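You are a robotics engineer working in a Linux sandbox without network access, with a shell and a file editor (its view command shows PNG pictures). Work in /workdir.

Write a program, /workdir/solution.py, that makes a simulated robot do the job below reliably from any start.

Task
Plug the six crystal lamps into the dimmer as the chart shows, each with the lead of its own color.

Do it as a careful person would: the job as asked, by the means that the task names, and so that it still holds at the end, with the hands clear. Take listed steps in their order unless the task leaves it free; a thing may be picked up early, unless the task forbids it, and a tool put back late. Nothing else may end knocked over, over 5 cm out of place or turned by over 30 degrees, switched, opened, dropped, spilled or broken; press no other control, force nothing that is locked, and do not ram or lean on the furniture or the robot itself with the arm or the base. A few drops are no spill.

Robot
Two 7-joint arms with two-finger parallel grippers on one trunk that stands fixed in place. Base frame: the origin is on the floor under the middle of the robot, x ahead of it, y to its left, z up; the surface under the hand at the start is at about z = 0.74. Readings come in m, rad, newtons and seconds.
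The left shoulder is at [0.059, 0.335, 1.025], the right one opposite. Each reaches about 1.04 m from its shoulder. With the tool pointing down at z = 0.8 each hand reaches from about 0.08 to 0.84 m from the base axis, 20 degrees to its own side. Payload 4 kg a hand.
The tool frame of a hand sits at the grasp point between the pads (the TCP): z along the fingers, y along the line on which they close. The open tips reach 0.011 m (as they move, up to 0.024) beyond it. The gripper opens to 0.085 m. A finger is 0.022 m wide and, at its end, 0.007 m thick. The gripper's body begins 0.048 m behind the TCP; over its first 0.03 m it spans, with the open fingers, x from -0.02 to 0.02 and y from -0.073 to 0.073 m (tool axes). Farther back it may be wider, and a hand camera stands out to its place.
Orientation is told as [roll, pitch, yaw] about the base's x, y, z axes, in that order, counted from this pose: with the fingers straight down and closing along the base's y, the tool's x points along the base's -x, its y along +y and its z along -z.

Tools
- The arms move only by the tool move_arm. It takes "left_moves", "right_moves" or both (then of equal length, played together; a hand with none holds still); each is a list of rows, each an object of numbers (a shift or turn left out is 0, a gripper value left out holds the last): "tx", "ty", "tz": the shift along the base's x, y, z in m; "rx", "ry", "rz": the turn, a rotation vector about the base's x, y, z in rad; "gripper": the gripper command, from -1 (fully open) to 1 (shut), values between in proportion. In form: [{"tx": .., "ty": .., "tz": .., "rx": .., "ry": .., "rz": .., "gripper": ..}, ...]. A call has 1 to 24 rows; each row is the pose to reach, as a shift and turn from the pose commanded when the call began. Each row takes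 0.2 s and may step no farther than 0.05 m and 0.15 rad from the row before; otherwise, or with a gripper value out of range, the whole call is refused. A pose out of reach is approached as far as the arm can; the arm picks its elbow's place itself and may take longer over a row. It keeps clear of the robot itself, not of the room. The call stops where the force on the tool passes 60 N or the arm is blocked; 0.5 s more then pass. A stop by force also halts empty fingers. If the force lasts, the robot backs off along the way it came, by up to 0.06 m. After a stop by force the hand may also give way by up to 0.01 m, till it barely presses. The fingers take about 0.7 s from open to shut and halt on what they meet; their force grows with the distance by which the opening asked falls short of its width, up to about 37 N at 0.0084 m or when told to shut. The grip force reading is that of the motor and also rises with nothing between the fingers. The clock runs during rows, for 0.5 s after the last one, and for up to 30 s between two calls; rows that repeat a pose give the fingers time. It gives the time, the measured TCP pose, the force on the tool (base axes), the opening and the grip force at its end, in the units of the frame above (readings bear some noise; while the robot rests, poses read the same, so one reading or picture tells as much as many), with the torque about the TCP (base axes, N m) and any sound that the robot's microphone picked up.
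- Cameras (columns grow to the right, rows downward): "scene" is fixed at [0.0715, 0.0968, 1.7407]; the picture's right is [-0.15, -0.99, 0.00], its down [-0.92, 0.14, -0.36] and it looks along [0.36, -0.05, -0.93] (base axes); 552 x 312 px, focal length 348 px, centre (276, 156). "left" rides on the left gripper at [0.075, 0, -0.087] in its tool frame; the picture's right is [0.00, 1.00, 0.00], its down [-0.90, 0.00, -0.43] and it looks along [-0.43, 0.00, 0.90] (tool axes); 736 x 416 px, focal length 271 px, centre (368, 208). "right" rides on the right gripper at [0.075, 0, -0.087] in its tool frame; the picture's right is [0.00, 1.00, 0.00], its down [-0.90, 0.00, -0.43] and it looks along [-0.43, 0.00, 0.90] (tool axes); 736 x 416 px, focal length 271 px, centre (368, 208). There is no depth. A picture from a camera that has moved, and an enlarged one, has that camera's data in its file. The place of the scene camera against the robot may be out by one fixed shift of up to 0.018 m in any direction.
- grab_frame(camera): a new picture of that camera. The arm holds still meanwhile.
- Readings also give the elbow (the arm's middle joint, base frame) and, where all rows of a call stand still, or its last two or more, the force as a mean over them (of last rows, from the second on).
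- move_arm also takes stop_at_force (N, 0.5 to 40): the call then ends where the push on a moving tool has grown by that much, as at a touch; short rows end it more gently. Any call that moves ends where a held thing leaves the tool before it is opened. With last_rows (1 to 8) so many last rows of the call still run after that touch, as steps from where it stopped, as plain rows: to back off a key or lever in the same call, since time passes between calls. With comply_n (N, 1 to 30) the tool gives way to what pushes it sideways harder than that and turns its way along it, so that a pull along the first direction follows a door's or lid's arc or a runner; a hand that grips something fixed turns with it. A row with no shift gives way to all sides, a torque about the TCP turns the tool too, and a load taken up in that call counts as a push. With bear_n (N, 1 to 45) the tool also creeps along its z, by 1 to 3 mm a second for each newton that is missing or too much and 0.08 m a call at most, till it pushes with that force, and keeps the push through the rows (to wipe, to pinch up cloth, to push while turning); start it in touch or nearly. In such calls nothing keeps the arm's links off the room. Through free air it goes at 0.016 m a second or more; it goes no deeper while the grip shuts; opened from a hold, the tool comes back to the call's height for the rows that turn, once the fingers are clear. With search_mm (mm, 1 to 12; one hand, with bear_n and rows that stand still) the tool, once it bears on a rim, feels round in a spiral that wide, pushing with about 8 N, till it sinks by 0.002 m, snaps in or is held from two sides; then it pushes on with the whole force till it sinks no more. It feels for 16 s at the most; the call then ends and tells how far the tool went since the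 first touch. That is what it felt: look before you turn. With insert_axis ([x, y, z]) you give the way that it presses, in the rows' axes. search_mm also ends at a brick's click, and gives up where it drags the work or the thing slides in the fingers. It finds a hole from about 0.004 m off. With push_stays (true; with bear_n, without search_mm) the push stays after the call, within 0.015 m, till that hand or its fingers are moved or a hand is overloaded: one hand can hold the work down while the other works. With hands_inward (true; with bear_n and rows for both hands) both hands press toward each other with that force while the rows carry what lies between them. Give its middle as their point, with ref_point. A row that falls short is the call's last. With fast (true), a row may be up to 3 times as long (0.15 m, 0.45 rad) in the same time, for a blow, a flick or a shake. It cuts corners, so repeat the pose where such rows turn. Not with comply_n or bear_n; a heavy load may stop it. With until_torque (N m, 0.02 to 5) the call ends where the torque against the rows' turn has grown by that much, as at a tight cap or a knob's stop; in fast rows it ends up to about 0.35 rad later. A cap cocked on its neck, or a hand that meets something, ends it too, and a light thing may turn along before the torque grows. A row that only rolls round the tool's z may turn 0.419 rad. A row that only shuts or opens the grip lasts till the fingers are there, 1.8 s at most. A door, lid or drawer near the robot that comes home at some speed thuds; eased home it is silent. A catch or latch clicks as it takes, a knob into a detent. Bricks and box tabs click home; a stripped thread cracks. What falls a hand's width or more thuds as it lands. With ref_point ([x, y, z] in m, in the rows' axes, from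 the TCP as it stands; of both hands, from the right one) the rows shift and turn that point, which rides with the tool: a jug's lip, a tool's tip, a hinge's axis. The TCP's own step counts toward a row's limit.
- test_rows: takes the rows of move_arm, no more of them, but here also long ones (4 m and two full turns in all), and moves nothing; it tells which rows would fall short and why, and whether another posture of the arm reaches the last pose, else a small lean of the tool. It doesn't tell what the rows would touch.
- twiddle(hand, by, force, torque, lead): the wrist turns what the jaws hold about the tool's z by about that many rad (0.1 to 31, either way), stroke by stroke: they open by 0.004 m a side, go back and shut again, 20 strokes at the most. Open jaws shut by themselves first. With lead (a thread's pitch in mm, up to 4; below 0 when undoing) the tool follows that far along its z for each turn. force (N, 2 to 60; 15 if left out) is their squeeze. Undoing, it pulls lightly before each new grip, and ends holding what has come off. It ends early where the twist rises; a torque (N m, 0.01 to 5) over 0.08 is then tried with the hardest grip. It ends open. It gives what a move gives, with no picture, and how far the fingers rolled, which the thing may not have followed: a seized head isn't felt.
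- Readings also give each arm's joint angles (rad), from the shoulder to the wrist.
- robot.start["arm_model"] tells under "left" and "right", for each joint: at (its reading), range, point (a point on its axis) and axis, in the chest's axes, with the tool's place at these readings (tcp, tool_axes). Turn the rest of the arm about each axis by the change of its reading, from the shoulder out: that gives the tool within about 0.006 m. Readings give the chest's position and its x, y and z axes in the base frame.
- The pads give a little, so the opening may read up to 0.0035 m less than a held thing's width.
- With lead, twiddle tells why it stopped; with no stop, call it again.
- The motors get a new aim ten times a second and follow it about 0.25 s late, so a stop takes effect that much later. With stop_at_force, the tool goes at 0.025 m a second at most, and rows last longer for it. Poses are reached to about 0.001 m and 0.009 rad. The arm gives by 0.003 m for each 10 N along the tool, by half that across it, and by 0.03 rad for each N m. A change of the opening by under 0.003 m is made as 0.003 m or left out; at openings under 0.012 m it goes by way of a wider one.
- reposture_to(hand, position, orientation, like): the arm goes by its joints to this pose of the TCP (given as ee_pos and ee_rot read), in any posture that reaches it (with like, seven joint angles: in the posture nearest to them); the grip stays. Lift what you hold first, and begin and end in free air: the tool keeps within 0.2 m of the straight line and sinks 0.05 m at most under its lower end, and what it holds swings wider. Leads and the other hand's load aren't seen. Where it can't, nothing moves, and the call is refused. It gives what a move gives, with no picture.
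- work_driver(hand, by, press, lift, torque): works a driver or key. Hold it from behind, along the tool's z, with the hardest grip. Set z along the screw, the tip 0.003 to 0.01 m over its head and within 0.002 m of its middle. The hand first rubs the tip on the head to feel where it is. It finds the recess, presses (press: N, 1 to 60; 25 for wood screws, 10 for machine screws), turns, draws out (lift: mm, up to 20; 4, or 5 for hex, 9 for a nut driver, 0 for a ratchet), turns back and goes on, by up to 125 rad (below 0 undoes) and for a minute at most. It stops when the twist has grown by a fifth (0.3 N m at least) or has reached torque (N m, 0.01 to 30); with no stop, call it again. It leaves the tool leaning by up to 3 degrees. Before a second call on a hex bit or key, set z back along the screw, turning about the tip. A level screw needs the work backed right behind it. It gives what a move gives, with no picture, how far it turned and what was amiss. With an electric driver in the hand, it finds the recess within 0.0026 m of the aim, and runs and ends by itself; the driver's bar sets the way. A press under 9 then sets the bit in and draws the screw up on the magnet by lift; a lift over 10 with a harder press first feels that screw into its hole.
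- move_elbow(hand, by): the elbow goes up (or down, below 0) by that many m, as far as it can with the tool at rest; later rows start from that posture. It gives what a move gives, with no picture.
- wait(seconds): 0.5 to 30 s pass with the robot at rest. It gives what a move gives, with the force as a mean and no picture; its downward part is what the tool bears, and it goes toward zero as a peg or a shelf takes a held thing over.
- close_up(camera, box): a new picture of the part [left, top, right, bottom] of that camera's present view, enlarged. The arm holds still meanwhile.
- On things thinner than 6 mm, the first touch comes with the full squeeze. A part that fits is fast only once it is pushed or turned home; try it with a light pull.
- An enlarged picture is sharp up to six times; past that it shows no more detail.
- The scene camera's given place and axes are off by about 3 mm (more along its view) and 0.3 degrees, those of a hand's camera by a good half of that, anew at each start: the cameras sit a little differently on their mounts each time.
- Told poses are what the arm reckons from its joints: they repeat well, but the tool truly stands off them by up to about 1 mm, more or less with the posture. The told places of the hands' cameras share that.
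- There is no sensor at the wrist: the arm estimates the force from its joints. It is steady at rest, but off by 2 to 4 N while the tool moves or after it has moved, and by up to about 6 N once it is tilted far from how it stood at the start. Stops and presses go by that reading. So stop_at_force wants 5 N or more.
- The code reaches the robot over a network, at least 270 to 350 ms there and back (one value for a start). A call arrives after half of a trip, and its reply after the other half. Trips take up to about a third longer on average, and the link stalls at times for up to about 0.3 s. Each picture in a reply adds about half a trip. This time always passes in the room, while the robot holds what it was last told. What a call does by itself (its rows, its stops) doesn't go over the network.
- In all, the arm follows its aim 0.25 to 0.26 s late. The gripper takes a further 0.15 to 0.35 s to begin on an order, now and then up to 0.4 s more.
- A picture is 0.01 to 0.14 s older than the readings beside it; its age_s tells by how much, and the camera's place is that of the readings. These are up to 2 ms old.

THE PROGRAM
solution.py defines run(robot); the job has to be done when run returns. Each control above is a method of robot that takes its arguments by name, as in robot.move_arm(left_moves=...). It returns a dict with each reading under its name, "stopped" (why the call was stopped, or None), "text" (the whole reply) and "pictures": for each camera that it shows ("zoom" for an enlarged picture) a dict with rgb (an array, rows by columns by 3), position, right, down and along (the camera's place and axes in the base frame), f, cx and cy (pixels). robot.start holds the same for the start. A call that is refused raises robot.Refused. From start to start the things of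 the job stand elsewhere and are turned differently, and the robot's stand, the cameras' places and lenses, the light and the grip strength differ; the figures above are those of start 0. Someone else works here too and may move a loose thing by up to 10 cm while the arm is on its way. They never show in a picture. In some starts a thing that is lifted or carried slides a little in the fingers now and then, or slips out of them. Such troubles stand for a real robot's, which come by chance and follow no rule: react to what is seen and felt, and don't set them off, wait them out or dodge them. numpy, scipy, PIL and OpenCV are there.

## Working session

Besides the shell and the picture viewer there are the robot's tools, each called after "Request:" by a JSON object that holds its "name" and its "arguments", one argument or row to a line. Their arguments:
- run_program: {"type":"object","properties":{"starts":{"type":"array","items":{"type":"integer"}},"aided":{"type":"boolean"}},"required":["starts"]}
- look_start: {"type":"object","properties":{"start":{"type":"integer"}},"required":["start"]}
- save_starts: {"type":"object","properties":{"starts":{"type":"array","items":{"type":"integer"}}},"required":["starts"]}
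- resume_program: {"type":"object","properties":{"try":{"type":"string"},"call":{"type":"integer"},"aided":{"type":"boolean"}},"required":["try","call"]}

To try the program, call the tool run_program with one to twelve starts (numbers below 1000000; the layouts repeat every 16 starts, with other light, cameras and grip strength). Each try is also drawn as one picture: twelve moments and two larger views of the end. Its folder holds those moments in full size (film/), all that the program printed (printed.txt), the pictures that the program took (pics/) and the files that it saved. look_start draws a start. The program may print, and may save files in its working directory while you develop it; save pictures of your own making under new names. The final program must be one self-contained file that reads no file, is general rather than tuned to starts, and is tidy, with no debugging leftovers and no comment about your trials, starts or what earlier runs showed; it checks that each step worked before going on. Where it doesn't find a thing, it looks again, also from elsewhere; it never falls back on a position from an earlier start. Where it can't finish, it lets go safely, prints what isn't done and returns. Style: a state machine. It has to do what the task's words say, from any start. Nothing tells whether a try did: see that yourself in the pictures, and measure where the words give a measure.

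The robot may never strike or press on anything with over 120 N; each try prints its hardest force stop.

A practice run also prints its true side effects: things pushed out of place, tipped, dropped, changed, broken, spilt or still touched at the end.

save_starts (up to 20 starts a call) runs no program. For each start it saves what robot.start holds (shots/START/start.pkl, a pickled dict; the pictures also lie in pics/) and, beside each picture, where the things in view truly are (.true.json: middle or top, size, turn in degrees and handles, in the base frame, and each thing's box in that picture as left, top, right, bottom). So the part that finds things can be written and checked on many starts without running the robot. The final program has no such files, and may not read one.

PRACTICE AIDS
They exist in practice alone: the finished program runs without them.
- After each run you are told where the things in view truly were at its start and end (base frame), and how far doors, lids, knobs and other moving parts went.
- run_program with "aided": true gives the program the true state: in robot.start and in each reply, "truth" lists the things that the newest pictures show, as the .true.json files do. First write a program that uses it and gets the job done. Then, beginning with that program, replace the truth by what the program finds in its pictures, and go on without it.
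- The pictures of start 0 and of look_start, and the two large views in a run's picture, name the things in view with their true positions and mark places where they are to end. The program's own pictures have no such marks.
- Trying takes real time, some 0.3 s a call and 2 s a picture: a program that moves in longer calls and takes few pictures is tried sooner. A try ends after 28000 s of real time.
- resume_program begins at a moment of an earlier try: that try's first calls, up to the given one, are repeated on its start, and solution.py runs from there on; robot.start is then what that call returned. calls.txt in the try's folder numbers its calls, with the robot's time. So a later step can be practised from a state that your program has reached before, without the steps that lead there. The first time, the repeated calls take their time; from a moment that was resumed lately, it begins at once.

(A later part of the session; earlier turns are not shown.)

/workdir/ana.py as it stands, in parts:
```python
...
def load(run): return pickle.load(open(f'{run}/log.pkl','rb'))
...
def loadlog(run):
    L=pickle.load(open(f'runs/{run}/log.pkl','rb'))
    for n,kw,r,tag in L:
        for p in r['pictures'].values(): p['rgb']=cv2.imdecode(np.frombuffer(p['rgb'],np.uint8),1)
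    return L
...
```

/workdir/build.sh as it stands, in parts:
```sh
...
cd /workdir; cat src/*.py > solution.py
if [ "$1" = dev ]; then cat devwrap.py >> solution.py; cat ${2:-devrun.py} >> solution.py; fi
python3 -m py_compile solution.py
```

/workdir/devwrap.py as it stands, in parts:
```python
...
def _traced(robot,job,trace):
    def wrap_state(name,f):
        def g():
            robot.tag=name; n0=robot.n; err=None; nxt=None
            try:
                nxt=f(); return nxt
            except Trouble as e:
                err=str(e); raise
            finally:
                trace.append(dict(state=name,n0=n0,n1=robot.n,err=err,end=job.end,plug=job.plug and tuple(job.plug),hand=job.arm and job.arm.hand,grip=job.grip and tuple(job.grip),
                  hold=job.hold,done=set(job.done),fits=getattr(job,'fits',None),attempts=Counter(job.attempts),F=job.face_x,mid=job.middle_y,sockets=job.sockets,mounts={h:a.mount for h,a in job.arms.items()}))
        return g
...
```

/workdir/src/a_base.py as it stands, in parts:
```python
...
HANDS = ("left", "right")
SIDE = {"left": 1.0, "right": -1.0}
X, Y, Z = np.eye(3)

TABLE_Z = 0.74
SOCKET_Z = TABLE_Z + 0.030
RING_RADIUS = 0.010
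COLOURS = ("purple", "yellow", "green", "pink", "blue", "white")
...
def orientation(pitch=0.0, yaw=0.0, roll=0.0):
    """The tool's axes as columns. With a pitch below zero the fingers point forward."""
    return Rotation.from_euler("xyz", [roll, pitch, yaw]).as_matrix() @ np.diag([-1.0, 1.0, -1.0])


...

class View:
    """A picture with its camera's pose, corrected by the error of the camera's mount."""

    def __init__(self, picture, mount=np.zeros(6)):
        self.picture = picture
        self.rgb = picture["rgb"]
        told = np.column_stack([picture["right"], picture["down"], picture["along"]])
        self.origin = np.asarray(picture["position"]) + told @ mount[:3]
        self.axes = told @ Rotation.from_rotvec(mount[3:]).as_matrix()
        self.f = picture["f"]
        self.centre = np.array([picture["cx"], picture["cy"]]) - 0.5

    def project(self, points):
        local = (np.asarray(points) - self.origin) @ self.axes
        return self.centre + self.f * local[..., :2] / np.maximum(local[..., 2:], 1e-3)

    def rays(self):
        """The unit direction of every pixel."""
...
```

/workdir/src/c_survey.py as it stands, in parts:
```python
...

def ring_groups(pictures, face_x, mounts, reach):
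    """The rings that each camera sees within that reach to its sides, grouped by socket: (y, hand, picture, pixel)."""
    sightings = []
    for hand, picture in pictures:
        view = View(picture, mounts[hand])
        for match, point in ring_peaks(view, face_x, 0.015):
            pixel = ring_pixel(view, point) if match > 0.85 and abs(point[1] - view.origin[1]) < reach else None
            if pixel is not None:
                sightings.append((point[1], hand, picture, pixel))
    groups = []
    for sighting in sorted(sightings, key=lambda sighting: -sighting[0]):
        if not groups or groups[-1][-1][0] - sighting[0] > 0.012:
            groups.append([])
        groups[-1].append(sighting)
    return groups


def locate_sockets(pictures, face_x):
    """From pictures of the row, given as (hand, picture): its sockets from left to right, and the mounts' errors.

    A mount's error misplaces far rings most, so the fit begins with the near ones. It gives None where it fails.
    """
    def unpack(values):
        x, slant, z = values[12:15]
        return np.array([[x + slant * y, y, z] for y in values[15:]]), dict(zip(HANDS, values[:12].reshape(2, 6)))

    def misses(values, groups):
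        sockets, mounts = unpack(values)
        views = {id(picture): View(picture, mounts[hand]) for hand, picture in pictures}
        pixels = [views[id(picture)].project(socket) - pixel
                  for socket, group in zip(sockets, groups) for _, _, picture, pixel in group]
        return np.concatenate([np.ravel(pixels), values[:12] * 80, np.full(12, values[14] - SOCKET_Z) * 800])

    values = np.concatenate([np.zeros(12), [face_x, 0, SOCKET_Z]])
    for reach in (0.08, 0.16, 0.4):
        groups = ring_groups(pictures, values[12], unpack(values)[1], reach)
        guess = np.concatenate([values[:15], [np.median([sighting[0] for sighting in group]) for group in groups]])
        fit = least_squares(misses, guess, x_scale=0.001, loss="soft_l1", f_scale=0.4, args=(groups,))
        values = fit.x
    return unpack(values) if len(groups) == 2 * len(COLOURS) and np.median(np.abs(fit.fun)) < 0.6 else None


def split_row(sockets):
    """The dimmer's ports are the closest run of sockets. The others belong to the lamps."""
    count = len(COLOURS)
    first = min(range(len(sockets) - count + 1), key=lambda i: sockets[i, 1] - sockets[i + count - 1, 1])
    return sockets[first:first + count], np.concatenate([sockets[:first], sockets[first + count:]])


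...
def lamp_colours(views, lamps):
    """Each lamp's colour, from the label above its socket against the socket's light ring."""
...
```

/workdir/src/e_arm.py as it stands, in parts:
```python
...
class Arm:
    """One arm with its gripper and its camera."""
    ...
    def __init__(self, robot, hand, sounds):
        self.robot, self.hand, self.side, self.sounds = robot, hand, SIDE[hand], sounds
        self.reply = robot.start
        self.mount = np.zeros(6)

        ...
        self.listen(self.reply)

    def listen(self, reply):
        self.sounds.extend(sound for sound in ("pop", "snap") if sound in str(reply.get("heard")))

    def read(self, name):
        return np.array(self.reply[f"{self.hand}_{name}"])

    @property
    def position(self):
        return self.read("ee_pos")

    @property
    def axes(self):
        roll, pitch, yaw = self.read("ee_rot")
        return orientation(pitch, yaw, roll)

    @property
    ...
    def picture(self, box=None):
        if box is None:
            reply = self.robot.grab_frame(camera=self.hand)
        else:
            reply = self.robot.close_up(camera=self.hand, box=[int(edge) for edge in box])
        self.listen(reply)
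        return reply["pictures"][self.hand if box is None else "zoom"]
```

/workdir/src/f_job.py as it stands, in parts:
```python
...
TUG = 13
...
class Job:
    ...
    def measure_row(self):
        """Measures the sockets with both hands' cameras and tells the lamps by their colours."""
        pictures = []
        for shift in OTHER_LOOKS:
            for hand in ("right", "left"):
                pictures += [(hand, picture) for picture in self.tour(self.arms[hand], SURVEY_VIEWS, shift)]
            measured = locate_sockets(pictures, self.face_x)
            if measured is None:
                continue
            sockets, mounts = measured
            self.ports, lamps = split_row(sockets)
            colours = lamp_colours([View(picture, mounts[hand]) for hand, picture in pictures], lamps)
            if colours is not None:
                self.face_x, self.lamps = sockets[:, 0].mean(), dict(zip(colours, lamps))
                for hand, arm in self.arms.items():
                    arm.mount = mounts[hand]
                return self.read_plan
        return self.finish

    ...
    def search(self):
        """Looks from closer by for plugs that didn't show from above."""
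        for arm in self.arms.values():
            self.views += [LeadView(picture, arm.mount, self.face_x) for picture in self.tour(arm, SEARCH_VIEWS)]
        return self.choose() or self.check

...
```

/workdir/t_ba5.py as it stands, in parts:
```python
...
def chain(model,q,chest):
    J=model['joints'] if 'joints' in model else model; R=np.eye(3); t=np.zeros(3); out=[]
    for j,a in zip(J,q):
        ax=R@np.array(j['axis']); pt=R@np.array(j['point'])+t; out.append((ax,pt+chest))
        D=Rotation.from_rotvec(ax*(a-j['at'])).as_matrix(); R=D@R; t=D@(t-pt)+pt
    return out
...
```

```bash
cd /workdir && sed -i "s/J=model\['joints'\] if 'joints' in model else model;/J=[dict(at=a,point=p,axis=np.array(x)\/np.linalg.norm(x)) for a,p,x in zip(model['at'],model['point'],model['axis'])];/" t_ba5.py && python3 t_ba5.py 2>&1 | tail -12
```

```text
018_start8 left rms 1.65 [-2.9  3.4  3.8  0.  10.5 -7.1 -0.  -0.   0.  -0.  -0.   0.  -0. ]
018_start8 left rms 0.15 [-1.1 -0.1  4.4 -1.5  2.7 -0.2  1.4 -0.3  5.  -1.9 -2.7  2.  -2. ]

018_start5 right rms 1.36 [ 1.1  4.1  0.9  3.4 -3.3 -7.7 -0.  -0.   0.  -0.   0.   0.  -0. ]
018_start5 right rms 0.08 [ 1.6  1.2  0.6  1.2 -0.3 -2.9  6.4 -3.4  9.   0.4  0.2  1.3  2.5]
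   -0.09 [ 0.8 -1.7  0.6]   -0.17 [ 0.4 -1.9  0.3]   -0.06 [ 0.7 -1.6  0.3]   0.01 [ 0.6 -1.3  0. ]   -0.27 [-0.2 -2.  -0.3]   -0.37 [-0.5 -1.9 -0.1]
018_start1 left rms 0.25 [-1.5 -0.3  2.1 -2.  -1.8  1.1 -0.  -0.   0.  -0.  -0.   0.   0. ]
018_start1 left rms 0.10 [-1.3  0.   2.   1.1 -3.   0.8 -1.   0.4 -0.4  0.2 -1.   1.6  1.8]
   0.02 [ 0.5  0.1 -0.2]   -0.08 [ 0.6  0.1 -0.3]   0.21 [ 0.4  0.4 -0.2]   0.3 [ 0.3  0.5 -0.2]
```

```bash
cd /workdir
python3 - <<'E'
import pickle,re
d=pickle.load(open('shots/8/start.pkl','rb')); print([k for k in d if 'chest' in k])
p='src/a_base.py'; s=open(p).read()
s=s.replace('''class View:
    """A picture with its camera's pose, corrected by the error of the camera's mount."""

    def __init__(self, picture, mount=np.zeros(6)):
        self.picture = picture
        self.rgb = picture["rgb"]
        told = np.column_stack([picture["right"], picture["down"], picture["along"]])
        self.origin = np.asarray(picture["position"]) + told @ mount[:3]
        self.axes = told @ Rotation.from_rotvec(mount[3:]).as_matrix()
''','''def true_pose(position, axes, twists, errors):
    """A pose that an arm reckons, corrected by the errors of its joint readings."""
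    spin, drift = (errors[6:] @ twists).reshape(2, 3)
    return position + np.cross(spin, position) + drift, Rotation.from_rotvec(spin).as_matrix() @ axes


class View:
    """A picture with its camera's pose, corrected by the errors of that arm."""

    def __init__(self, picture, errors=NO_ERRORS):
        self.rgb = picture["rgb"]
        told = np.column_stack([picture["right"], picture["down"], picture["along"]])
        position, axes = true_pose(np.asarray(picture["position"]), told, picture["twists"], errors)
        self.origin = position + axes @ errors[:3]
        self.axes = axes @ Rotation.from_rotvec(errors[3:6]).as_matrix()
''')
s=s.replace('''X, Y, Z = np.eye(3)
''','''X, Y, Z = np.eye(3)
# An arm's errors are the shift and the turn of its camera on the mount, and an offset for each of its joints.
NO_ERRORS = np.zeros(13)
''')
open(p,'w').write(s)

p='src/c_survey.py'; s=open(p).read()
a=s.index('def locate_sockets'); b=s.index('def split_row')
s=s[:a]+'''def locate_sockets(pictures, face_x):
    """From pictures of the row, given as (hand, picture): its sockets from left to right, and both arms' errors.

    These errors misplace far rings most, so the fit begins with the near ones. It gives None where it fails.
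    """
    def unpack(values):
        x, slant, z = values[26:29]
        return np.array([[x + slant * y, y, z] for y in values[29:]]), dict(zip(HANDS, values[:26].reshape(2, 13)))

    def misses(values, groups):
        sockets, errors = unpack(values)
        views = {id(picture): View(picture, errors[hand]) for hand, picture in pictures}
        pixels = [views[id(picture)].project(socket) - pixel
                  for socket, group in zip(sockets, groups) for _, _, picture, pixel in group]
        expected = [60 * values[:26], [200 * values[27]], np.full(12, 800 * (values[28] - SOCKET_Z))]
        return np.concatenate([np.ravel(pixels), *expected])

    values = np.concatenate([NO_ERRORS, NO_ERRORS, [face_x, 0, SOCKET_Z]])
    for reach in (0.08, 0.16, 0.4):
        groups = ring_groups(pictures, values[26], unpack(values)[1], reach)
        guess = np.concatenate([values[:29], [np.median([sighting[0] for sighting in group]) for group in groups]])
        fit = least_squares(misses, guess, x_scale=0.001, loss="soft_l1", f_scale=0.4, args=(groups,), max_nfev=25)
        values = fit.x
    return unpack(values) if len(groups) == 2 * len(COLOURS) and np.median(np.abs(fit.fun)) < 0.4 else None


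'''+s[b:]
s=s.replace('face_x, mounts, reach','face_x, errors, reach').replace('mounts[hand]','errors[hand]')
open(p,'w').write(s)
p='src/d_plugs.py'; s=open(p).read(); s=s.replace('picture, mount','picture, errors'); open(p,'w').write(s)
p='src/f_job.py'; s=open(p).read(); s=s.replace('arm.mount','arm.errors').replace('mounts','errors').replace('arm.errors = errors[hand]','arm.errors = errors[hand]'); open(p,'w').write(s)
p='src/e_arm.py'; s=open(p).read()
s=s.replace('self.mount = np.zeros(6)','self.errors = NO_ERRORS')
a=s.index('    @property\n    def position'); b=s.index('    @property\n    def gap')
s=s[:a]+'''    def twists(self):
        """For each joint, how a turn of it moves the hand: the spin, and the drift of the base's origin."""
        model = self.robot.start["arm_model"][self.hand]
        turn, shift = np.transpose(self.reply["chest axes"]), np.array(self.reply["chest position"])
        twists = []
        for axis, point, angle in zip(model["axis"], model["point"], self.read("joint angles") - model["at"]):
            axis, point = turn @ axis, turn @ point + shift
            twists.append(np.append(axis, np.cross(point, axis)))
            step = Rotation.from_rotvec(angle * axis).as_matrix()
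            turn, shift = step @ turn, step @ (shift - point) + point
        return np.array(twists)

    def pose(self):
        roll, pitch, yaw = self.read("ee_rot")
        return true_pose(self.read("ee_pos"), orientation(pitch, yaw, roll), self.twists(), self.errors)

    @property
    def position(self):
        return self.pose()[0]

    @property
    def axes(self):
        return self.pose()[1]

'''+s[b:]
s=s.replace('''        return reply["pictures"][self.hand if box is None else "zoom"]''','''        return dict(reply["pictures"][self.hand if box is None else "zoom"], twists=self.twists())''')
open(p,'w').write(s)
s=open('devwrap.py').read().replace('a.mount for','a.errors for'); open('devwrap.py','w').write(s)
s=open('ana.py').read()+'''
def add_twists(L,run,Arm):
    import types,re
    st=int(re.search(r'start(\\d+)',run).group(1)); S0=pickle.load(open(f'shots/{st%16}/start.pkl','rb')); last=S0
    for n,kw,r,tag in L:
        if 'left_ee_pos' in r: last=r
        if n in('grab_frame','close_up'):
            a=Arm(types.SimpleNamespace(start=S0),kw['camera'],[]); a.reply=last
            for p in r['pictures'].values(): p['twists']=a.twists()
'''
open('ana.py','w').write(s)
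E
cat > t_sv.py <<'E'
import sys,pickle,time
from ana import *
exec(open('solution.py').read().split('# ---------------- dev')[0])
np.set_printoptions(precision=1,suppress=True,linewidth=200)
for run in sys.argv[1:]:
    L=loadlog(run); add_twists(L,run,Arm); T=pickle.load(open(f'runs/{run}/trace.pkl','rb')); F=T[0]['F']; t=T[1]
    P=[(kw['camera'],r['pictures'][kw['camera']]) for n,kw,r,tag in L[t['n0']:t['n1']] if n=='grab_frame'][:12]
    t0=time.time(); m=locate_sockets(P,F)
    if not m: print(run,'FAIL'); continue
    S=m[0]; Ft=min((0.497,0.547),key=lambda f:abs(f-F)); c=min((-.06,-.01,.04),key=lambda c:abs(c-S[:,1].mean()))
    yt=c+np.array([.365,.265,.165,.0825,.0495,.0165,-.0165,-.0495,-.0825,-.165,-.265,-.365])
    print(run,'%.1fs'%(time.time()-t0),'dx',(S[[0,-1],0]-Ft)*1000,'dy',(S[:,1]-yt)[[0,3,8,11]]*1000,np.abs(np.concatenate(list(m[1].values()))).max().round(4),lamp_colours([View(p,m[1][h]) for h,p in P],split_row(S)[1])==list(COLOURS))
E
./build.sh dev; python3 t_sv.py 018_start{8,1,4,5,6,7} 017_start{0,2,3}
```

```text
['chest position', 'chest axes']
018_start8 1.5s dx [-0.7 -0.7] dy [-0.2  0.1  0.2  0.2] 0.0049 True
018_start1 1.4s dx [0.4 0.1] dy [ 0.2 -0.2 -0.4 -0.7] 0.0025 True
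018_start4 1.3s dx [-0.8 -1. ] dy [-0.3  0.   0.3  0.8] 0.0029 True
018_start5 1.5s dx [-0.   0.2] dy [1.2 0.8 0.7 0.8] 0.0093 True
018_start6 1.4s dx [-0.2 -0.1] dy [-0.1 -0.2 -0.2 -0.1] 0.0037 True
018_start7 1.7s dx [-1.6 -0.6] dy [0.7 1.2 1.3 1.5] 0.0021 True
017_start0 1.7s dx [-1.2 -0.5] dy [1.6 2.6 2.8 3.3] 0.0078 True
017_start2 1.5s dx [-0.3  0.1] dy [-1.1 -0.6 -0.5 -0.6] 0.0032 True
017_start3 1.7s dx [-0.1 -0.4] dy [-0.2 -0.   0.1  0.6] 0.0038 True
```

```bash
cd /workdir && ls && wc -l src/*.py && cat build.sh
```

```text
__pycache__
ana.py
arms_dev.py
ba.py
build.sh
col.py
collect.py
devrun.py
devwrap.py
ev.py
exp.py
explore_lib.py
mont.py
pics
pv.py
runs
shots
solution.py
src
start0
t.py
t_ba.py
t_ba2.py
t_ba3.py
t_ba4.py
t_ba5.py
t_chart.py
t_check.py
t_held.py
t_order.py
t_plugs.py
t_survey.py
t_sv.py
t_tow.py
tr.py
v
   83 src/a_base.py
   22 src/b_rings.py
  189 src/c_survey.py
  232 src/d_plugs.py
  122 src/e_arm.py
  463 src/f_job.py
 1111 total
#!/bin/bash
# build.sh [dev [extra.py]]
cd /workdir; cat src/*.py > solution.py
if [ "$1" = dev ]; then cat devwrap.py >> solution.py; cat ${2:-devrun.py} >> solution.py; fi
python3 -m py_compile solution.py
```

```bash
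cd /workdir && cat src/a_base.py src/e_arm.py
```

```text
"""Plug six crystal lamps into a dimmer as the chart shows, each with the lead of its own colour."""
import functools
import itertools
from collections import Counter, namedtuple

import cv2
import numpy as np
from scipy.ndimage import map_coordinates
from scipy.optimize import least_squares, linear_sum_assignment
from scipy.spatial.transform import Rotation

HANDS = ("left", "right")
SIDE = {"left": 1.0, "right": -1.0}
X, Y, Z = np.eye(3)
# An arm's errors are the shift and the turn of its camera on the mount, and an offset for each of its joints.
NO_ERRORS = np.zeros(13)

TABLE_Z = 0.74
SOCKET_Z = TABLE_Z + 0.030
RING_RADIUS = 0.010

COLOURS = ("purple", "yellow", "green", "pink", "blue", "white")
PALETTE = np.array([[0.47, 0.35, 0.75], [1.0, 0.85, 0.2], [0.3, 0.65, 0.44],
                    [1.0, 0.59, 0.76], [0.24, 0.38, 0.8], [1.0, 1.0, 1.0]])


def orientation(pitch=0.0, yaw=0.0, roll=0.0):
    """The tool's axes as columns. With a pitch below zero the fingers point forward."""
    return Rotation.from_euler("xyz", [roll, pitch, yaw]).as_matrix() @ np.diag([-1.0, 1.0, -1.0])


def heading(yaw):
    return np.array([np.cos(yaw), np.sin(yaw), 0.0])


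def wrap(angle):
    return (angle + np.pi) % (2 * np.pi) - np.pi


def true_pose(position, axes, twists, errors):
    """A pose that an arm reckons, corrected by the errors of its joint readings."""
    spin, drift = (errors[6:] @ twists).reshape(2, 3)
    return position + np.cross(spin, position) + drift, Rotation.from_rotvec(spin).as_matrix() @ axes


class View:
    """A picture with its camera's pose, corrected by the errors of that arm."""

    def __init__(self, picture, errors=NO_ERRORS):
        self.rgb = picture["rgb"]
        told = np.column_stack([picture["right"], picture["down"], picture["along"]])
        position, axes = true_pose(np.asarray(picture["position"]), told, picture["twists"], errors)
        self.origin = position + axes @ errors[:3]
        self.axes = axes @ Rotation.from_rotvec(errors[3:6]).as_matrix()
        self.f = picture["f"]
        self.centre = np.array([picture["cx"], picture["cy"]]) - 0.5

    def project(self, points):
        local = (np.asarray(points) - self.origin) @ self.axes
        return self.centre + self.f * local[..., :2] / np.maximum(local[..., 2:], 1e-3)

    def rays(self):
        """The unit direction of every pixel."""
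        rows, columns = np.indices(self.rgb.shape[:2])
        local = np.dstack([columns - self.centre[0], rows - self.centre[1], np.full(rows.shape, self.f)])
        rays = local @ self.axes.T
        return rays / np.linalg.norm(rays, axis=2, keepdims=True)

    def rectify(self, corner, across, down, size):
        """The picture laid on a plane, and where it is valid. One pixel steps by across or down."""
        columns, rows = np.meshgrid(np.arange(size[0]), np.arange(size[1]))
        uv = self.project(corner + columns[..., None] * across + rows[..., None] * down).astype(np.float32)
        valid = ((uv >= 0) & (uv <= np.array(self.rgb.shape[1::-1]) - 1)).all(axis=-1)
        image = cv2.remap(self.rgb, uv[..., 0], uv[..., 1], cv2.INTER_LINEAR)
        return image.astype(np.float32), valid

    def shows(self, points):
        uv = self.project(points)
        return ((uv >= 0) & (uv <= np.array(self.rgb.shape[1::-1]) - 1)).all(axis=-1)

    def clear_of_fingers(self, points):
        """Which points lie in that part of the picture which the fingers never cover."""
        return self.shows(points) & (self.project(points)[..., 1] - self.centre[1] < 0.07 * self.f)


class Trouble(Exception):
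    """A move did not get where it was meant to."""


class Arm:
    """One arm with its gripper and its camera."""

    # Postures to keep near: the left elbow is tucked in, for it would otherwise swing out into the room.
    POSTURE = {"left": [0.9, 0.5, 0.7, 2.2, 1.8, -0.3, 0.9], "right": [-0.8, 0.6, -1.2, 1.6, 0.6, 1.4, 2.6]}
    YAW_RANGE = {"left": (-2.2, 2.2), "right": (-2.2, 1.3)}

    def __init__(self, robot, hand, sounds):
        self.robot, self.hand, self.side, self.sounds = robot, hand, SIDE[hand], sounds
        self.reply = robot.start
        self.errors = NO_ERRORS

    def call(self, control, **arguments):
        try:
            self.reply = getattr(self.robot, control)(**arguments)
        except self.robot.Refused as refusal:
            raise Trouble(str(refusal)) from refusal
        self.listen(self.reply)

    def listen(self, reply):
        self.sounds.extend(sound for sound in ("pop", "snap") if sound in str(reply.get("heard")))

    def read(self, name):
        return np.array(self.reply[f"{self.hand}_{name}"])

    def twists(self):
        """For each joint, how a turn of it moves the hand: the spin, and the drift of the base's origin."""
        model = self.robot.start["arm_model"][self.hand]
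        turn, shift = np.transpose(self.reply["chest axes"]), np.array(self.reply["chest position"])
        twists = []
        for axis, point, angle in zip(model["axis"], model["point"], self.read("joint angles") - model["at"]):
            axis, point = turn @ axis, turn @ point + shift
            twists.append(np.append(axis, np.cross(point, axis)))
            step = Rotation.from_rotvec(angle * axis).as_matrix()
            turn, shift = step @ turn, step @ (shift - point) + point
        return np.array(twists)

    def pose(self):
        roll, pitch, yaw = self.read("ee_rot")
        return true_pose(self.read("ee_pos"), orientation(pitch, yaw, roll), self.twists(), self.errors)

    @property
    def position(self):
        return self.pose()[0]

    @property
    def axes(self):
        return self.pose()[1]

    @property
    def gap(self):
        return float(self.read("finger_gap"))

    def reaches(self, position, axes):
        """Whether the wrist keeps far enough from the shoulder at that pose."""
        return np.linalg.norm(position - 0.31 * axes[:, 2] - [0.059, 0.335 * self.side, 1.025]) > 0.255

    def yaw_for(self, yaw):
        """The hand's yaw for a thing with that heading. It is the reverse one where the wrist doesn't turn so far."""
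        low, high = self.YAW_RANGE[self.hand]
        return yaw if low <= yaw <= high else wrap(yaw + np.pi)

    def rows(self, rows, **options):
        self.call("move_arm", **{f"{self.hand}_moves": rows}, **options)

    def glide(self, position, axes=None, grip=None, step=0.045, **options):
        """Goes straight to a pose, and tells whether it got there."""
        axes = self.axes if axes is None else axes
        shift, turn = position - self.position, Rotation.from_matrix(axes @ self.axes.T).as_rotvec()
        count = min(int(max(np.linalg.norm(shift) / step, np.linalg.norm(turn) / 0.14)) + 1, 24)
        rows = [dict(zip(("tx", "ty", "tz", "rx", "ry", "rz"), (np.append(shift, turn) * (i + 1) / count).tolist()))
                for i in range(count)]
        if grip is not None:
            rows[0]["gripper"] = grip
        self.rows(rows, **options)
        return not self.reply["stopped"] and self.is_at(position, axes, 0.005)

    def is_at(self, position, axes, tolerance):
        turn = Rotation.from_matrix(axes @ self.axes.T).magnitude()
        return np.linalg.norm(position - self.position) < tolerance and turn < 12 * tolerance

    def move(self, position, axes=None, grip=None, tolerance=0.005, **options):
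        """Goes to a pose in free air."""
        axes = self.axes if axes is None else axes
        for _ in range(3):
            self.glide(position, axes, grip, **options)
            if self.reply["stopped"]:
                raise Trouble(f"the {self.hand} arm was stopped")
            if self.is_at(position, axes, tolerance):
                return
        if not self.is_at(position, axes, 0.005):
            raise Trouble(f"the {self.hand} arm can't reach {np.round(position, 2)}")

    def rise(self, height):
        if self.position[2] < height - 0.005:
            self.glide(np.append(self.position[:2], height))

    def grip(self, value):
        self.rows([{"gripper": value}])

    def mend_posture(self):
        """Brings the arm back to its posture where it has left it."""
        joints = self.read("joint angles")
        if joints[5] * self.POSTURE[self.hand][5] < 0 and abs(joints[5]) > 0.6 or self.read("elbow")[1] > 0.44:
            position, pitch = np.array([0.42, 0.2 * self.side, 0.92]), -0.45
            self.move(position, orientation(pitch))
            self.call("reposture_to", hand=self.hand, position=position.tolist(), orientation=[0.0, pitch, 0.0],
                      like=self.POSTURE[self.hand])

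    def picture(self, box=None):
        if box is None:
            reply = self.robot.grab_frame(camera=self.hand)
        else:
            reply = self.robot.close_up(camera=self.hand, box=[int(edge) for edge in box])
        self.listen(reply)
        return dict(reply["pictures"][self.hand if box is None else "zoom"], twists=self.twists())
```

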